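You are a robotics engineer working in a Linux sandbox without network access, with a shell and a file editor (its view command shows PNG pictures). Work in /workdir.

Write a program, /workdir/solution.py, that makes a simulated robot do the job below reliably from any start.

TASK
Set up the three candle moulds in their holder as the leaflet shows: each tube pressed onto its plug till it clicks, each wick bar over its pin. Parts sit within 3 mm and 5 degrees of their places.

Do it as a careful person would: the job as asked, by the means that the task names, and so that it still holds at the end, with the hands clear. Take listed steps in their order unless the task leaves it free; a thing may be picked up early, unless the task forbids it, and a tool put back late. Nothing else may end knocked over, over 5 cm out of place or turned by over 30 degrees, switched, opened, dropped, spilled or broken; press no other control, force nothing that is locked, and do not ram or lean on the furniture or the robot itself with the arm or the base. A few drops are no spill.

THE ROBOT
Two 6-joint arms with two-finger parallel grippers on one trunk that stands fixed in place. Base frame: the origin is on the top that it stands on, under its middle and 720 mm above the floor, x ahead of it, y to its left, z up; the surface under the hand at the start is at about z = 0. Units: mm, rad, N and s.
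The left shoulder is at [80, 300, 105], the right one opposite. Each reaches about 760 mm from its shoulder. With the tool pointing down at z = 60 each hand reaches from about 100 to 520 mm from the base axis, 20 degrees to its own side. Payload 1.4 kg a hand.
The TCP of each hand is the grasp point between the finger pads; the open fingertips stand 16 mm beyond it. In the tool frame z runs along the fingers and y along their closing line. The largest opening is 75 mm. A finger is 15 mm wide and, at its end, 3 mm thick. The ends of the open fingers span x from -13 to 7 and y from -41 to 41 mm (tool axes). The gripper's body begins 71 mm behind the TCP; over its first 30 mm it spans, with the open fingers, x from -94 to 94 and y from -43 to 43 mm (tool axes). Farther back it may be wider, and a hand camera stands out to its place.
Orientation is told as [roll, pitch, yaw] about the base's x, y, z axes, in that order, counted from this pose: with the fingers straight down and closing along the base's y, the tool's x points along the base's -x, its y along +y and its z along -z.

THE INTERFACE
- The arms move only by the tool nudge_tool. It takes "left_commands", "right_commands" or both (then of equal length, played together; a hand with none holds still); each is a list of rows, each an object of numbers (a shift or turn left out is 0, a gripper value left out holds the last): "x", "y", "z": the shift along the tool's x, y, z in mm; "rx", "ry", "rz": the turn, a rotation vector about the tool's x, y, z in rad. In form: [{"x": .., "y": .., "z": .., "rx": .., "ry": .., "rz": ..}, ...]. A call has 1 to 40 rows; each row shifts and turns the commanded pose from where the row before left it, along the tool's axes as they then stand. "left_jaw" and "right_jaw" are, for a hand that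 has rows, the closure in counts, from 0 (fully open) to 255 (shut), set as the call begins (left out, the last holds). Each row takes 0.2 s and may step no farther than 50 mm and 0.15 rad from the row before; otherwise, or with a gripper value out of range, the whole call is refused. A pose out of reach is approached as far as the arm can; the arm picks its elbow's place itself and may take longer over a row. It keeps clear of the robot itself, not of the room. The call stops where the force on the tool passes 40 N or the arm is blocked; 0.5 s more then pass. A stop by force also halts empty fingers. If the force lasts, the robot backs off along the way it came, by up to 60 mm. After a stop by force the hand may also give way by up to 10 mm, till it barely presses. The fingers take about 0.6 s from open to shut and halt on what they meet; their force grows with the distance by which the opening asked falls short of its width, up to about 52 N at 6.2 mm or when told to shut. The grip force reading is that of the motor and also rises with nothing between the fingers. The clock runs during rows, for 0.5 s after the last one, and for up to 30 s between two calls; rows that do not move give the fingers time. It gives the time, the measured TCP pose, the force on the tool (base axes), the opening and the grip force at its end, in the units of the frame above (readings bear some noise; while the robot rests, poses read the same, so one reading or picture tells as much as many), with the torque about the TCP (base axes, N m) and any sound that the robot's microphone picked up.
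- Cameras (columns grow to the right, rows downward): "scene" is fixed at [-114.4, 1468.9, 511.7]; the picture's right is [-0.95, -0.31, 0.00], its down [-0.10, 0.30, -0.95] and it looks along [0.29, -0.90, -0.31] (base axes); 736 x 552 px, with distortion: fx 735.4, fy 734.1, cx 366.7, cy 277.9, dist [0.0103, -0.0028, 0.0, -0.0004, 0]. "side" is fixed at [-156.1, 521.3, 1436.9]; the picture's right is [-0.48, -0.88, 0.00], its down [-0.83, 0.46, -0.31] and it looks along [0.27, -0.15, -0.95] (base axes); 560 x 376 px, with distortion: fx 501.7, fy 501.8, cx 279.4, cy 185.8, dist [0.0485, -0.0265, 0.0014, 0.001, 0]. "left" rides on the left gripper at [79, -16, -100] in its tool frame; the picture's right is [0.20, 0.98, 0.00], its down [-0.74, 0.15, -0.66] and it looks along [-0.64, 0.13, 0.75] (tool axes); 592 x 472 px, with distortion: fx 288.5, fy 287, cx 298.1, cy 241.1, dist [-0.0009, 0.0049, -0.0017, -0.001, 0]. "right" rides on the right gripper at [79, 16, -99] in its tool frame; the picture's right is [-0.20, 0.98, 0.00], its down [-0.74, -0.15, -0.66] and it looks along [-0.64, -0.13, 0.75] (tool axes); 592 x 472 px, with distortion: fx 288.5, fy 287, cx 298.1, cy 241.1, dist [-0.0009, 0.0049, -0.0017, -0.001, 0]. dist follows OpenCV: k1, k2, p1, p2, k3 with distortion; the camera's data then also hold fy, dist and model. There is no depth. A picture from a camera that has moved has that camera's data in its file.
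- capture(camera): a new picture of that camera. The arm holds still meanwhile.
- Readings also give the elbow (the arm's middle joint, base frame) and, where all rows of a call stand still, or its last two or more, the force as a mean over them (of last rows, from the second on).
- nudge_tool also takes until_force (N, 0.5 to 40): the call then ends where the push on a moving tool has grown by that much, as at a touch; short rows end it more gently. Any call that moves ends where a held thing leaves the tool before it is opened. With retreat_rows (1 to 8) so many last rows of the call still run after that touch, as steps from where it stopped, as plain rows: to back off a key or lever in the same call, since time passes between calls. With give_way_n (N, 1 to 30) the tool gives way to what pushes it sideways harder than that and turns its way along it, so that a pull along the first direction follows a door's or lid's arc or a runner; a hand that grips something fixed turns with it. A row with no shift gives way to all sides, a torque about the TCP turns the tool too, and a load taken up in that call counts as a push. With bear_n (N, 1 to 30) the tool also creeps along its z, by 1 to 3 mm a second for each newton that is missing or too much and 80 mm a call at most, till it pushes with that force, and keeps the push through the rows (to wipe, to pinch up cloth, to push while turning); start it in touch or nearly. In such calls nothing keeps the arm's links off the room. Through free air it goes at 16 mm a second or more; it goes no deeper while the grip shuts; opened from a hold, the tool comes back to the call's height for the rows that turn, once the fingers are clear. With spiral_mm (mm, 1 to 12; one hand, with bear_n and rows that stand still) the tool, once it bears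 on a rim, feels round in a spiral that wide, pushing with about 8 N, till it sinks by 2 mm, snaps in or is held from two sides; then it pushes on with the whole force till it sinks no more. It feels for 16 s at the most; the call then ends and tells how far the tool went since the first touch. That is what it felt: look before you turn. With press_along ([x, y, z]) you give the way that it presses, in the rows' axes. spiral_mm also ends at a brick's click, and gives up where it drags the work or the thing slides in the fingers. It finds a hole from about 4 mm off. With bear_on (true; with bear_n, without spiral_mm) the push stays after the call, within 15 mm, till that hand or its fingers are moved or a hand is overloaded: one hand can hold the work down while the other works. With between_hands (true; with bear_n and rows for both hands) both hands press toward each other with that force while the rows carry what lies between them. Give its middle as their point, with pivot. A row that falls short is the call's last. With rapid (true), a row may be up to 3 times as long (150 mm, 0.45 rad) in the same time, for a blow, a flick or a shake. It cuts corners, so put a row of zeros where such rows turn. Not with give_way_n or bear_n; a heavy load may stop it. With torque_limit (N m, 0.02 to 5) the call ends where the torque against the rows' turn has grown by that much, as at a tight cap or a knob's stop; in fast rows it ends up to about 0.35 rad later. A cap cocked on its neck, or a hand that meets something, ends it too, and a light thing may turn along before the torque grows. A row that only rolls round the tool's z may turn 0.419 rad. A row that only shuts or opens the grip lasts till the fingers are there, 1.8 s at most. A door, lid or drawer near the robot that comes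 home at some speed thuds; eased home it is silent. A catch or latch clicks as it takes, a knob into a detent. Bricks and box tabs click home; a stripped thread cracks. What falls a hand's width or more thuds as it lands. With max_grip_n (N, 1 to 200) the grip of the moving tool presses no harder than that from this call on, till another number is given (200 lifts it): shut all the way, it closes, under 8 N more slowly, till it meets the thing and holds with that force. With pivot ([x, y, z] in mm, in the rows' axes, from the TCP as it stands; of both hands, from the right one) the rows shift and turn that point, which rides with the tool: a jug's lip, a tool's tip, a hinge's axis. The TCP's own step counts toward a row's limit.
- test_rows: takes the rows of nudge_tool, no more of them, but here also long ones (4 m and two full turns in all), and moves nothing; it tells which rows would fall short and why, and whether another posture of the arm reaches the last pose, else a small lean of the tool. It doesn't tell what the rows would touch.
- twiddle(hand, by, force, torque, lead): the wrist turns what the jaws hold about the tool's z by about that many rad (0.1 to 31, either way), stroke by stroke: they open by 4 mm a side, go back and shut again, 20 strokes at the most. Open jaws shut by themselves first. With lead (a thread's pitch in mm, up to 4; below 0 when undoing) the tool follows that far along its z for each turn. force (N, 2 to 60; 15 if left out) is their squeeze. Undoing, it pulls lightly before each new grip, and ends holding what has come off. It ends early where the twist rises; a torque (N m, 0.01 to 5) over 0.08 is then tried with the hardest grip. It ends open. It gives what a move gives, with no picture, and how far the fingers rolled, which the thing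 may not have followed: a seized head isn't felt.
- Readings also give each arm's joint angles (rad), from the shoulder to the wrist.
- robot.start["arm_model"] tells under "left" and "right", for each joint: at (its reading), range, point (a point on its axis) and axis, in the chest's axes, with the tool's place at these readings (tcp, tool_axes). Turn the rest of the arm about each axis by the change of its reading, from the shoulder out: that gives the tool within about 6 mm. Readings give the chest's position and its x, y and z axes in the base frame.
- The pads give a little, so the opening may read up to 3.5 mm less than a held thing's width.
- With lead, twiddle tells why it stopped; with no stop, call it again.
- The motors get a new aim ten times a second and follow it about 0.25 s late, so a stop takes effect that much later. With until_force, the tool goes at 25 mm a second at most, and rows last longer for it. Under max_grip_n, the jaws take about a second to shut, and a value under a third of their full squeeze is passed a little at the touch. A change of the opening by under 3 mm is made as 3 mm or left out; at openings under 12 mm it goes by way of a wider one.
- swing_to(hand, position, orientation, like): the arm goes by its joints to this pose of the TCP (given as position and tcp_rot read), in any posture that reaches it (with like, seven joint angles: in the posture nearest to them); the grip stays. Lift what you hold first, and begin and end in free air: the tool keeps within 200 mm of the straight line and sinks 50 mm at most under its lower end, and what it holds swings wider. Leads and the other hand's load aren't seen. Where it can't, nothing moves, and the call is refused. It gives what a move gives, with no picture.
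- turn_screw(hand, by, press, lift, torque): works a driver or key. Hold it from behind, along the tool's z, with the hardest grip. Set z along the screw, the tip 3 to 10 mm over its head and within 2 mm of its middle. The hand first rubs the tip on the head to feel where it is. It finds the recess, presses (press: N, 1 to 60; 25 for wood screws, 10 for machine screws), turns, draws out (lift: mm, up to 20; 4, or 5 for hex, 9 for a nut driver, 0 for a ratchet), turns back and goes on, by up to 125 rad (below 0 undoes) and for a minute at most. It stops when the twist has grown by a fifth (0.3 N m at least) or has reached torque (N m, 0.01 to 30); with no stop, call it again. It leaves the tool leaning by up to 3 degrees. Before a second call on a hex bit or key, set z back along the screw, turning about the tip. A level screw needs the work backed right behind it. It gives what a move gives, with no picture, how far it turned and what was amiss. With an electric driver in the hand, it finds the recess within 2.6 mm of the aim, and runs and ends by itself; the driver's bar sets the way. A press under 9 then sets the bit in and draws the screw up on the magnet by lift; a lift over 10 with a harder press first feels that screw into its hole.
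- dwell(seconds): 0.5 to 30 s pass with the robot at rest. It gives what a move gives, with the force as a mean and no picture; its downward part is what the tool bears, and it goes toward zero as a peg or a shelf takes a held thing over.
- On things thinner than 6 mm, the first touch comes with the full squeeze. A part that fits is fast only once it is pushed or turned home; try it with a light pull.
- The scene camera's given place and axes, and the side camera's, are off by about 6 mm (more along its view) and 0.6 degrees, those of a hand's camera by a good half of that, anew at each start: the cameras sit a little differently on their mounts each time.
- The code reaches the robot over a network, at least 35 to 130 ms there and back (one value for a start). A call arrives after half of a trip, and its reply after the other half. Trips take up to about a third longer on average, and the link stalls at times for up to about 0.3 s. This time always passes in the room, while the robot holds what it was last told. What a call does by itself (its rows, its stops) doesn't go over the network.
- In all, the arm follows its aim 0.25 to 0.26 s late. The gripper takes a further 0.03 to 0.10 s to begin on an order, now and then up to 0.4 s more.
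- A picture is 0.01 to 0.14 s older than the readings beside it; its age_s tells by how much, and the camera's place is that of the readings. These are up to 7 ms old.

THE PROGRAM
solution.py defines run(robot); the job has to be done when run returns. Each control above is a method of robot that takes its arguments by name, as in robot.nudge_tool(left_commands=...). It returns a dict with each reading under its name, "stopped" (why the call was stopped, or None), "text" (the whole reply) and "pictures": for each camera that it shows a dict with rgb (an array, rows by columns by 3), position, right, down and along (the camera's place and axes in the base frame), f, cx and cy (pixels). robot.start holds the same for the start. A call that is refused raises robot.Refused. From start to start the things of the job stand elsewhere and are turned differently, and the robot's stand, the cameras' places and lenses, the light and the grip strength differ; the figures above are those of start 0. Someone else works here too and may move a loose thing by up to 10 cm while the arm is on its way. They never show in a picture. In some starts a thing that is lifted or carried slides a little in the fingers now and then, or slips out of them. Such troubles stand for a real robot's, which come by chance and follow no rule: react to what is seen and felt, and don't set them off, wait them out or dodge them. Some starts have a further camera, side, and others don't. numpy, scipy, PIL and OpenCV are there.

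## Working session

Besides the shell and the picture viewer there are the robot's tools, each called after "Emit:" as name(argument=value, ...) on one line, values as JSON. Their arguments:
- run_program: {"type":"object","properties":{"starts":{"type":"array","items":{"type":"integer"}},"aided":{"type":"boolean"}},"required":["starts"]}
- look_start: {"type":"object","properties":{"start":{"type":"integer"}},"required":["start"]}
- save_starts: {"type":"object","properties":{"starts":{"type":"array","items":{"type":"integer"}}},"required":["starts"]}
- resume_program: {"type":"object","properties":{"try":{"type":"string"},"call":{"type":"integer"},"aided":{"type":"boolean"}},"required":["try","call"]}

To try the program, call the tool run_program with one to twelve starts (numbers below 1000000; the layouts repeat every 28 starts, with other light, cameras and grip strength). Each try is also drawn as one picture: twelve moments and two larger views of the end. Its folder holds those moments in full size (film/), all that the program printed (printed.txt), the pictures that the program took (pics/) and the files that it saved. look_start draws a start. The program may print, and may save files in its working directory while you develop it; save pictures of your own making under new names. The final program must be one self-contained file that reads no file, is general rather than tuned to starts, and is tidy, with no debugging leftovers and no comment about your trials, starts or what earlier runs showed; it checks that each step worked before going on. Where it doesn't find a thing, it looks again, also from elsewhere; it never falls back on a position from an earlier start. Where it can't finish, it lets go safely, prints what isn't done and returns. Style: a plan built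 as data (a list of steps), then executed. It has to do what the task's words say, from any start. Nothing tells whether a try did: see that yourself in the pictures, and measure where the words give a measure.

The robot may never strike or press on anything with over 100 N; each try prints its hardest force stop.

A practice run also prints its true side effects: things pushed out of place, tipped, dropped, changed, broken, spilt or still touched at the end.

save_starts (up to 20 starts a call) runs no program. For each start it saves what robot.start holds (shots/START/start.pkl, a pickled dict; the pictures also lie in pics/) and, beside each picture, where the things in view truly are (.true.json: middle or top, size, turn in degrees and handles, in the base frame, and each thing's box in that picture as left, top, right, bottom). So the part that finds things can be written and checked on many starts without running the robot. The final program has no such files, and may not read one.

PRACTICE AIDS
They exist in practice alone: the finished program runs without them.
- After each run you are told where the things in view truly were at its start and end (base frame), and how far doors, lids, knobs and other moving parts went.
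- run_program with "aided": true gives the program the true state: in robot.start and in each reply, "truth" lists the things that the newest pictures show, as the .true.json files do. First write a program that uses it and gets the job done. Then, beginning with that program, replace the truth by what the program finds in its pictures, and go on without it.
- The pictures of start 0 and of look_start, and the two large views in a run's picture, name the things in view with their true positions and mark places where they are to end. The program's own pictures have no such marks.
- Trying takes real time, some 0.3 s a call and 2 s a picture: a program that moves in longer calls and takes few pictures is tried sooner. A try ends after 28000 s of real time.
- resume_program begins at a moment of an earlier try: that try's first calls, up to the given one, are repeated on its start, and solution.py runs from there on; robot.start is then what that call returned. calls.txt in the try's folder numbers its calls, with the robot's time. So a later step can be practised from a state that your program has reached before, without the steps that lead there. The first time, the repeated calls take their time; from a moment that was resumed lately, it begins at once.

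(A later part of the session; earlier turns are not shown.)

Emit:
run_program(starts=[86,87,88,89,90,91,93,94,95,96,97,98])

```text
start 86: the program ran to its end; ended at 955 s after 431 calls; force stops 0; side effects: none; picture: runs/031_start86/film.png
truly, at the start (base frame, mm): slim mould plug middle [261.0, 201.0, 84.0], turned 6.0 degrees; short wick bar middle [358.0, -44.0, 9.0], turned -113.0 degrees; middle mould plug middle [493.0, 277.0, 69.0], turned 31.0 degrees; middle wick bar middle [553.0, 525.0, 9.0], turned -178.0 degrees; stout mould plug middle [666.0, 435.0, 54.0], turned -156.0 degrees; long wick bar middle [357.0, 301.0, 9.0], turned 99.0 degrees; slim mould tube middle [102.0, 128.0, 18.0], turned -125.0 degrees; middle mould tube middle [-80.0, -126.0, 23.0], turned 10.0 degrees; stout mould tube middle [105.0, -53.0, 27.0], turned -1.0 degrees
truly, at the end (base frame, mm): slim mould plug middle [360.0, 177.0, 98.0], turned -76.0 degrees; short wick bar middle [360.0, 177.0, 160.0], turned -135.0 degrees; middle mould plug middle [300.0, 118.0, 83.0], turned -78.0 degrees; middle wick bar middle [300.0, 118.0, 130.0], turned -135.0 degrees; stout mould plug middle [236.0, 54.0, 68.0], turned -171.0 degrees; long wick bar middle [236.0, 54.0, 100.0], turned 46.0 degrees; slim mould tube middle [360.0, 177.0, 92.0], turned 164.0 degrees; middle mould tube middle [300.0, 118.0, 77.0], turned -9.0 degrees; stout mould tube middle [236.0, 54.0, 62.0], turned -47.0 degrees
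Trouble in the step "press the middle tube onto its plug": the middle tube has slipped out of the fingers
The three moulds are set up.

start 87: the program ran to its end; ended at 512 s after 86 calls; force stops 0; side effects: none; picture: runs/031_start87/film.png
truly, at the start (base frame, mm): slim mould plug middle [472.0, 138.0, 84.0], turned -25.0 degrees; short wick bar middle [489.0, 64.0, 9.0], turned -98.0 degrees; middle mould plug middle [691.0, -77.0, 69.0], turned -43.0 degrees; middle wick bar middle [368.0, 115.0, 9.0], turned -97.0 degrees; stout mould plug middle [481.0, -141.0, 54.0], turned 153.0 degrees; long wick bar middle [214.0, -141.0, 9.0], turned 132.0 degrees; slim mould tube middle [118.0, -138.0, 18.0], turned 118.0 degrees; middle mould tube middle [344.0, -156.0, 23.0], turned -57.0 degrees; stout mould tube middle [263.0, 180.0, 27.0], turned -104.0 degrees; leaflet middle [584.0, -352.0, 133.0], turned -175.0 degrees
truly, at the end (base frame, mm): slim mould plug middle [472.0, 138.0, 84.0], turned -25.0 degrees; short wick bar middle [489.0, 64.0, 9.0], turned -98.0 degrees; middle mould plug middle [691.0, -77.0, 69.0], turned -43.0 degrees; middle wick bar middle [368.0, 115.0, 9.0], turned -97.0 degrees; stout mould plug middle [481.0, -141.0, 54.0], turned 153.0 degrees; long wick bar middle [214.0, -141.0, 9.0], turned 132.0 degrees; slim mould tube middle [118.0, -138.0, 18.0], turned 118.0 degrees; middle mould tube middle [344.0, -156.0, 23.0], turned -57.0 degrees; stout mould tube middle [263.0, 180.0, 27.0], turned -104.0 degrees; leaflet middle [584.0, -352.0, 133.0], turned -175.0 degrees
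Trouble in the step "find the parts": not found: long bar, middle bar, short bar
Trouble in the step "find the parts": attempt to get argmax of an empty sequence
Trouble in the step "find the parts": attempt to get argmax of an empty sequence
Not done: find the parts; keep the stout plug within reach; keep the middle plug within reach; keep the slim plug within reach; keep the stout tube within reach; keep the middle tube within reach; keep the slim tube within reach; keep the long bar within reach; keep the middle bar within reach; keep the short bar within reach; put the stout plug into its pocket; put the middle plug into its pocket; put the slim plug into its pocket; press the stout tube onto its plug; press the middle tube onto its plug; press the slim tube onto its plug; lay the long bar over its pin; lay the middle bar over its pin; lay the short bar over its pin; check the stout mould; check the middle mould; check the slim mould

start 88: the program ran to its end; ended at 891 s after 418 calls; force stops 0; side effects: none; picture: runs/031_start88/film.png
truly, at the start (base frame, mm): slim mould plug middle [522.0, 232.0, 84.0], turned -51.0 degrees; short wick bar middle [85.0, 123.0, 9.0], turned -15.0 degrees; middle mould plug middle [692.0, 373.0, 69.0], turned 131.0 degrees; middle wick bar middle [142.0, 199.0, 9.0], turned 67.0 degrees; stout mould plug middle [605.0, 326.0, 54.0], turned 175.0 degrees; long wick bar middle [267.0, 235.0, 9.0], turned -161.0 degrees; slim mould tube middle [399.0, 119.0, 18.0], turned -138.0 degrees; middle mould tube middle [292.0, -6.0, 23.0], turned 150.0 degrees; stout mould tube middle [188.0, -89.0, 27.0], turned -7.0 degrees; leaflet middle [703.0, 111.0, 133.0], turned -126.0 degrees
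truly, at the end (base frame, mm): slim mould plug middle [432.0, 248.0, 98.0], turned 17.0 degrees; short wick bar middle [432.0, 249.0, 160.0], turned 45.0 degrees; middle mould plug middle [372.0, 187.0, 83.0], turned 27.0 degrees; middle wick bar middle [372.0, 188.0, 130.0], turned -135.0 degrees; stout mould plug middle [307.0, 124.0, 68.0], turned -154.0 degrees; long wick bar middle [306.0, 124.0, 100.0], turned -135.0 degrees; slim mould tube middle [432.0, 248.0, 92.0], turned 30.0 degrees; middle mould tube middle [372.0, 187.0, 77.0], turned -91.0 degrees; stout mould tube middle [307.0, 124.0, 62.0], turned -16.0 degrees
Trouble in the step "lay the short bar over its pin": the short bar is not seen where it should be
The three moulds are set up.

start 89: the program ran to its end; ended at 1014 s after 445 calls; force stops 0; side effects: none; picture: runs/031_start89/film.png
truly, at the start (base frame, mm): slim mould plug middle [595.0, 169.0, 84.0], turned 71.0 degrees; short wick bar middle [107.0, -109.0, 9.0], turned -155.0 degrees; middle mould plug middle [701.0, 258.0, 69.0], turned -24.0 degrees; middle wick bar middle [445.0, 473.0, 9.0], turned -122.0 degrees; stout mould plug middle [336.0, 253.0, 54.0], turned -159.0 degrees; long wick bar middle [393.0, 23.0, 9.0], turned -13.0 degrees; slim mould tube middle [185.0, 27.0, 18.0], turned 2.0 degrees; middle mould tube middle [222.0, -118.0, 23.0], turned -160.0 degrees; stout mould tube middle [322.0, -62.0, 27.0], turned -43.0 degrees; leaflet middle [672.0, -8.0, 133.0], turned -141.0 degrees
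truly, at the end (base frame, mm): slim mould plug middle [466.0, 213.0, 98.0], turned 4.0 degrees; short wick bar middle [466.0, 212.0, 160.0], turned 46.0 degrees; middle mould plug middle [405.0, 152.0, 83.0], turned -172.0 degrees; middle wick bar middle [406.0, 151.0, 130.0], turned -135.0 degrees; stout mould plug middle [342.0, 89.0, 68.0], turned 127.0 degrees; long wick bar middle [342.0, 88.0, 100.0], turned -135.0 degrees; slim mould tube middle [466.0, 213.0, 92.0], turned -83.0 degrees; middle mould tube middle [405.0, 152.0, 77.0], turned -135.0 degrees; stout mould tube middle [342.0, 89.0, 62.0], turned 16.0 degrees
The three moulds are set up.

start 90: the program ran to its end; ended at 1185 s after 523 calls; force stops 0; side effects: none; picture: runs/031_start90/film.png
truly, at the start (base frame, mm): slim mould plug middle [234.0, 207.0, 84.0], turned 12.0 degrees; short wick bar middle [351.0, -494.0, 9.0], turned -108.0 degrees; middle mould plug middle [183.0, 123.0, 69.0], turned -69.0 degrees; middle wick bar middle [178.0, -427.0, 9.0], turned -70.0 degrees; stout mould plug middle [412.0, -123.0, 54.0], turned -124.0 degrees; long wick bar middle [271.0, -21.0, 9.0], turned -73.0 degrees; slim mould tube middle [415.0, -297.0, 18.0], turned 58.0 degrees; middle mould tube middle [189.0, -269.0, 23.0], turned -118.0 degrees; stout mould tube middle [222.0, -654.0, 27.0], turned -106.0 degrees; leaflet middle [593.0, -114.0, 133.0], turned -91.0 degrees
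truly, at the end (base frame, mm): slim mould plug middle [279.0, -170.0, 98.0], turned -111.0 degrees; short wick bar middle [279.0, -170.0, 160.0], turned -90.0 degrees; middle mould plug middle [281.0, -256.0, 83.0], turned -130.0 degrees; middle wick bar middle [280.0, -255.0, 130.0], turned -90.0 degrees; stout mould plug middle [280.0, -345.0, 68.0], turned -27.0 degrees; long wick bar middle [280.0, -345.0, 100.0], turned -90.0 degrees; slim mould tube middle [279.0, -170.0, 92.0], turned -180.0 degrees; middle mould tube middle [281.0, -256.0, 77.0], turned 83.0 degrees; stout mould tube middle [280.0, -345.0, 62.0], turned 135.0 degrees
Trouble in the step "press the middle tube onto its plug": the middle tube is not seen where it should be
Trouble in the step "press the middle tube onto its plug": the right arm was stopped: out of reach
Trouble in the step "press the middle tube onto its plug": the middle tube has slipped out of the fingers
Trouble in the step "press the middle tube onto its plug": the middle tube cannot be put down as it is held
Trouble in the step "press the middle tube onto its plug": the middle tube has slipped out of the fingers
The three moulds are set up.

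start 91: the program ran to its end; ended at 856 s after 381 calls; force stops 0; side effects: none; picture: runs/031_start91/film.png
truly, at the start (base frame, mm): slim mould plug middle [503.0, 221.0, 84.0], turned 140.0 degrees; short wick bar middle [68.0, 92.0, 9.0], turned -124.0 degrees; middle mould plug middle [251.0, 362.0, 69.0], turned -16.0 degrees; middle wick bar middle [389.0, 88.0, 9.0], turned -97.0 degrees; stout mould plug middle [537.0, 295.0, 54.0], turned 136.0 degrees; long wick bar middle [421.0, 160.0, 9.0], turned 165.0 degrees; slim mould tube middle [125.0, 203.0, 18.0], turned 63.0 degrees; middle mould tube middle [75.0, -98.0, 23.0], turned -3.0 degrees; stout mould tube middle [226.0, 5.0, 28.0], turned -62.0 degrees; leaflet middle [587.0, 41.0, 133.0], turned -136.0 degrees
truly, at the end (base frame, mm): slim mould plug middle [324.0, 213.0, 98.0], turned 77.0 degrees; short wick bar middle [325.0, 212.0, 160.0], turned 46.0 degrees; middle mould plug middle [265.0, 151.0, 83.0], turned 0.0 degrees; middle wick bar middle [264.0, 151.0, 130.0], turned -135.0 degrees; stout mould plug middle [202.0, 89.0, 68.0], turned -16.0 degrees; long wick bar middle [202.0, 89.0, 100.0], turned -135.0 degrees; slim mould tube middle [324.0, 213.0, 92.0], turned 150.0 degrees; middle mould tube middle [265.0, 151.0, 77.0], turned -150.0 degrees; stout mould tube middle [202.0, 89.0, 62.0], turned -56.0 degrees
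The three moulds are set up.

start 93: the program ran to its end; ended at 994 s after 471 calls; force stops 0; side effects: none; picture: runs/031_start93/film.png
truly, at the start (base frame, mm): slim mould plug middle [510.0, 301.0, 84.0], turned -17.0 degrees; short wick bar middle [555.0, 111.0, 9.0], turned 164.0 degrees; middle mould plug middle [770.0, 410.0, 69.0], turned -9.0 degrees; middle wick bar middle [391.0, 54.0, 9.0], turned 40.0 degrees; stout mould plug middle [368.0, 299.0, 54.0], turned 151.0 degrees; long wick bar middle [265.0, 166.0, 9.0], turned -78.0 degrees; slim mould tube middle [155.0, 110.0, 18.0], turned -89.0 degrees; middle mould tube middle [465.0, 59.0, 23.0], turned -132.0 degrees; stout mould tube middle [143.0, -165.0, 27.0], turned -41.0 degrees; leaflet middle [671.0, -48.0, 133.0], turned -138.0 degrees
truly, at the end (base frame, mm): slim mould plug middle [430.0, 177.0, 98.0], turned -77.0 degrees; short wick bar middle [430.0, 178.0, 160.0], turned 45.0 degrees; middle mould plug middle [370.0, 117.0, 83.0], turned -97.0 degrees; middle wick bar middle [370.0, 117.0, 130.0], turned 45.0 degrees; stout mould plug middle [307.0, 54.0, 68.0], turned 33.0 degrees; long wick bar middle [306.0, 54.0, 100.0], turned -135.0 degrees; slim mould tube middle [430.0, 177.0, 92.0], turned 15.0 degrees; middle mould tube middle [370.0, 117.0, 77.0], turned -45.0 degrees; stout mould tube middle [307.0, 54.0, 62.0], turned -150.0 degrees
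The three moulds are set up.

start 94: the program ran to its end; ended at 833 s after 376 calls; force stops 0; side effects: none; picture: runs/031_start94/film.png
truly, at the start (base frame, mm): slim mould plug middle [239.0, 341.0, 84.0], turned -170.0 degrees; short wick bar middle [291.0, 2.0, 9.0], turned -61.0 degrees; middle mould plug middle [285.0, 574.0, 69.0], turned 113.0 degrees; middle wick bar middle [465.0, 241.0, 9.0], turned -33.0 degrees; stout mould plug middle [292.0, 459.0, 54.0], turned -174.0 degrees; long wick bar middle [152.0, 415.0, 9.0], turned 120.0 degrees; slim mould tube middle [460.0, 39.0, 18.0], turned -138.0 degrees; middle mould tube middle [196.0, 159.0, 23.0], turned -165.0 degrees; stout mould tube middle [199.0, -190.0, 27.0], turned 129.0 degrees
truly, at the end (base frame, mm): slim mould plug middle [329.0, 280.0, 98.0], turned 160.0 degrees; short wick bar middle [329.0, 280.0, 160.0], turned 89.0 degrees; middle mould plug middle [329.0, 195.0, 83.0], turned 25.0 degrees; middle wick bar middle [329.0, 196.0, 130.0], turned -90.0 degrees; stout mould plug middle [329.0, 105.0, 68.0], turned 56.0 degrees; long wick bar middle [328.0, 105.0, 100.0], turned -90.0 degrees; slim mould tube middle [329.0, 280.0, 92.0], turned 180.0 degrees; middle mould tube middle [329.0, 195.0, 77.0], turned 121.0 degrees; stout mould tube middle [329.0, 105.0, 62.0], turned 60.0 degrees
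The three moulds are set up.

start 95: the program ran to its end; ended at 883 s after 403 calls; force stops 0; side effects: none; picture: runs/031_start95/film.png
truly, at the start (base frame, mm): slim mould plug middle [558.0, 224.0, 84.0], turned -38.0 degrees; short wick bar middle [102.0, -109.0, 9.0], turned 75.0 degrees; middle mould plug middle [581.0, 484.0, 69.0], turned -102.0 degrees; middle wick bar middle [292.0, 164.0, 9.0], turned -67.0 degrees; stout mould plug middle [678.0, 335.0, 54.0], turned 130.0 degrees; long wick bar middle [445.0, 386.0, 9.0], turned 167.0 degrees; slim mould tube middle [268.0, -164.0, 18.0], turned 139.0 degrees; middle mould tube middle [86.0, 113.0, 23.0], turned -142.0 degrees; stout mould tube middle [384.0, -35.0, 27.0], turned 135.0 degrees; leaflet middle [745.0, 26.0, 133.0], turned -138.0 degrees
truly, at the end (base frame, mm): slim mould plug middle [431.0, 176.0, 98.0], turned -96.0 degrees; short wick bar middle [430.0, 177.0, 160.0], turned -135.0 degrees; middle mould plug middle [371.0, 117.0, 83.0], turned 162.0 degrees; middle wick bar middle [371.0, 118.0, 130.0], turned -135.0 degrees; stout mould plug middle [307.0, 53.0, 68.0], turned 24.0 degrees; long wick bar middle [308.0, 52.0, 100.0], turned 45.0 degrees; slim mould tube middle [431.0, 176.0, 92.0], turned -69.0 degrees; middle mould tube middle [371.0, 117.0, 77.0], turned 165.0 degrees; stout mould tube middle [307.0, 53.0, 62.0], turned -30.0 degrees
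The three moulds are set up.

start 96: the program ran to its end; ended at 926 s after 439 calls; force stops 0; side effects: none; picture: runs/031_start96/film.png
truly, at the start (base frame, mm): slim mould plug middle [694.0, 491.0, 84.0], turned 4.0 degrees; short wick bar middle [516.0, 128.0, 9.0], turned -160.0 degrees; middle mould plug middle [485.0, 480.0, 69.0], turned 4.0 degrees; middle wick bar middle [447.0, 317.0, 9.0], turned 163.0 degrees; stout mould plug middle [572.0, 238.0, 54.0], turned -89.0 degrees; long wick bar middle [442.0, 27.0, 9.0], turned 126.0 degrees; slim mould tube middle [382.0, -229.0, 18.0], turned 141.0 degrees; middle mould tube middle [276.0, -27.0, 23.0], turned 153.0 degrees; stout mould tube middle [128.0, 85.0, 27.0], turned -135.0 degrees; leaflet middle [621.0, -15.0, 133.0], turned -137.0 degrees
truly, at the end (base frame, mm): slim mould plug middle [431.0, 178.0, 98.0], turned -42.0 degrees; short wick bar middle [431.0, 178.0, 160.0], turned -135.0 degrees; middle mould plug middle [370.0, 117.0, 83.0], turned -72.0 degrees; middle wick bar middle [370.0, 117.0, 130.0], turned -135.0 degrees; stout mould plug middle [307.0, 53.0, 68.0], turned 152.0 degrees; long wick bar middle [307.0, 52.0, 100.0], turned 45.0 degrees; slim mould tube middle [431.0, 178.0, 92.0], turned -62.0 degrees; middle mould tube middle [370.0, 117.0, 77.0], turned -166.0 degrees; stout mould tube middle [307.0, 53.0, 62.0], turned 135.0 degrees
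Trouble in the step "press the middle tube onto its plug": the middle tube has slipped out of the fingers
The three moulds are set up.

start 97: the program ran to its end; ended at 935 s after 431 calls; force stops 0; side effects: none; picture: runs/031_start97/film.png
truly, at the start (base frame, mm): slim mould plug middle [394.0, 313.0, 84.0], turned -40.0 degrees; short wick bar middle [133.0, -118.0, 9.0], turned 171.0 degrees; middle mould plug middle [529.0, 458.0, 69.0], turned -59.0 degrees; middle wick bar middle [566.0, 345.0, 9.0], turned -173.0 degrees; stout mould plug middle [393.0, 435.0, 54.0], turned -72.0 degrees; long wick bar middle [620.0, 279.0, 9.0], turned -134.0 degrees; slim mould tube middle [276.0, -152.0, 18.0], turned -147.0 degrees; middle mould tube middle [403.0, 29.0, 23.0], turned 29.0 degrees; stout mould tube middle [328.0, 256.0, 27.0], turned 75.0 degrees; leaflet middle [633.0, -25.0, 133.0], turned -145.0 degrees
truly, at the end (base frame, mm): slim mould plug middle [430.0, 176.0, 98.0], turned -88.0 degrees; short wick bar middle [431.0, 176.0, 160.0], turned -135.0 degrees; middle mould plug middle [370.0, 116.0, 83.0], turned -152.0 degrees; middle wick bar middle [370.0, 117.0, 130.0], turned -135.0 degrees; stout mould plug middle [307.0, 54.0, 68.0], turned -26.0 degrees; long wick bar middle [307.0, 54.0, 100.0], turned -135.0 degrees; slim mould tube middle [430.0, 176.0, 92.0], turned -30.0 degrees; middle mould tube middle [370.0, 116.0, 77.0], turned 66.0 degrees; stout mould tube middle [307.0, 54.0, 62.0], turned 134.0 degrees
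The three moulds are set up.

start 98: the program ran to its end; ended at 768 s after 361 calls; force stops 0; side effects: none; picture: runs/031_start98/film.png
truly, at the start (base frame, mm): slim mould plug middle [139.0, -77.0, 84.0], turned 128.0 degrees; short wick bar middle [119.0, -142.0, 9.0], turned -174.0 degrees; middle mould plug middle [240.0, 82.0, 69.0], turned -127.0 degrees; middle wick bar middle [314.0, -29.0, 9.0], turned -51.0 degrees; stout mould plug middle [417.0, -181.0, 54.0], turned 104.0 degrees; long wick bar middle [387.0, -269.0, 9.0], turned -25.0 degrees; slim mould tube middle [229.0, -583.0, 18.0], turned -77.0 degrees; middle mould tube middle [357.0, -604.0, 23.0], turned 85.0 degrees; stout mould tube middle [155.0, -447.0, 27.0], turned -120.0 degrees; leaflet middle [591.0, -28.0, 133.0], turned -89.0 degrees
truly, at the end (base frame, mm): slim mould plug middle [279.0, -170.0, 98.0], turned 105.0 degrees; short wick bar middle [279.0, -171.0, 160.0], turned -90.0 degrees; middle mould plug middle [279.0, -255.0, 83.0], turned -78.0 degrees; middle wick bar middle [279.0, -256.0, 130.0], turned -90.0 degrees; stout mould plug middle [280.0, -345.0, 68.0], turned -162.0 degrees; long wick bar middle [280.0, -345.0, 100.0], turned 90.0 degrees; slim mould tube middle [279.0, -170.0, 92.0], turned 75.0 degrees; middle mould tube middle [279.0, -255.0, 77.0], turned -76.0 degrees; stout mould tube middle [280.0, -345.0, 62.0], turned 75.0 degrees; flower block middle [225.0, 835.0, 9.0], turned -90.0 degrees
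The three moulds are set up.
```

```bash
cd /workdir; ls; ls runs | tail -15; ls runs/031_start87 runs/031_start87/pics; cat runs/031_start87/printed.txt; wc -l src/*
```

```text
bak
cases
dev
finds
pics
runs
shots
solution.py
src
start0
030_start84
030_start85
030_start92
031_start86
031_start87
031_start88
031_start89
031_start90
031_start91
031_start93
031_start94
031_start95
031_start96
031_start97
031_start98
runs/031_start87:
calls.txt
film
film.png
pics
printed.txt
solution.py

runs/031_start87/pics:
000_left.json
000_left.png
000_right.json
000_right.png
000_scene.json
000_scene.png
000_side.json
000_side.png
001_left.json
001_left.png
004_right.json
004_right.png
008_scene.json
008_scene.png
009_side.json
009_side.png
011_left.json
011_left.png
014_left.json
014_left.png
016_left.json
016_left.png
020_right.json
020_right.png
022_right.json
022_right.png
025_right.json
025_right.png
032_left.json
032_left.png
035_left.json
035_left.png
037_left.json
037_left.png
040_left.json
040_left.png
043_left.json
043_left.png
046_left.json
046_left.png
050_right.json
050_right.png
053_right.json
053_right.png
055_right.json
055_right.png
058_right.json
058_right.png
062_right.json
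062_right.png
066_right.json
066_right.png
070_left.json
070_left.png
072_left.json
072_left.png
076_right.json
076_right.png
079_right.json
079_right.png
082_right.json
082_right.png
085_right.json
085_right.png
088_right.json
088_right.png
091_right.json
091_right.png
094_right.json
094_right.png
097_right.json
097_right.png
100_right.json
100_right.png
102_right.json
102_right.png
105_right.json
105_right.png
107_right.json
107_right.png
110_right.json
110_right.png
112_right.json
112_right.png
Trouble in the step "find the parts": not found: long bar, middle bar, short bar
Trouble in the step "find the parts": attempt to get argmax of an empty sequence
Trouble in the step "find the parts": attempt to get argmax of an empty sequence
Not done: find the parts; keep the stout plug within reach; keep the middle plug within reach; keep the slim plug within reach; keep the stout tube within reach; keep the middle tube within reach; keep the slim tube within reach; keep the long bar within reach; keep the middle bar within reach; keep the short bar within reach; put the stout plug into its pocket; put the middle plug into its pocket; put the slim plug into its pocket; press the stout tube onto its plug; press the middle tube onto its plug; press the slim tube onto its plug; lay the long bar over its pin; lay the middle bar over its pin; lay the short bar over its pin; check the stout mould; check the middle mould; check the slim mould
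   163 src/a_geometry.py
   122 src/b_robot.py
   270 src/c_things.py
   328 src/d_vision.py
   191 src/e_arm.py
   208 src/f_scene.py
   116 src/g_survey.py
   276 src/h_survey.py
   167 src/i_planner.py
   332 src/j_handling.py
    47 src/k_job.py
  2220 total
```

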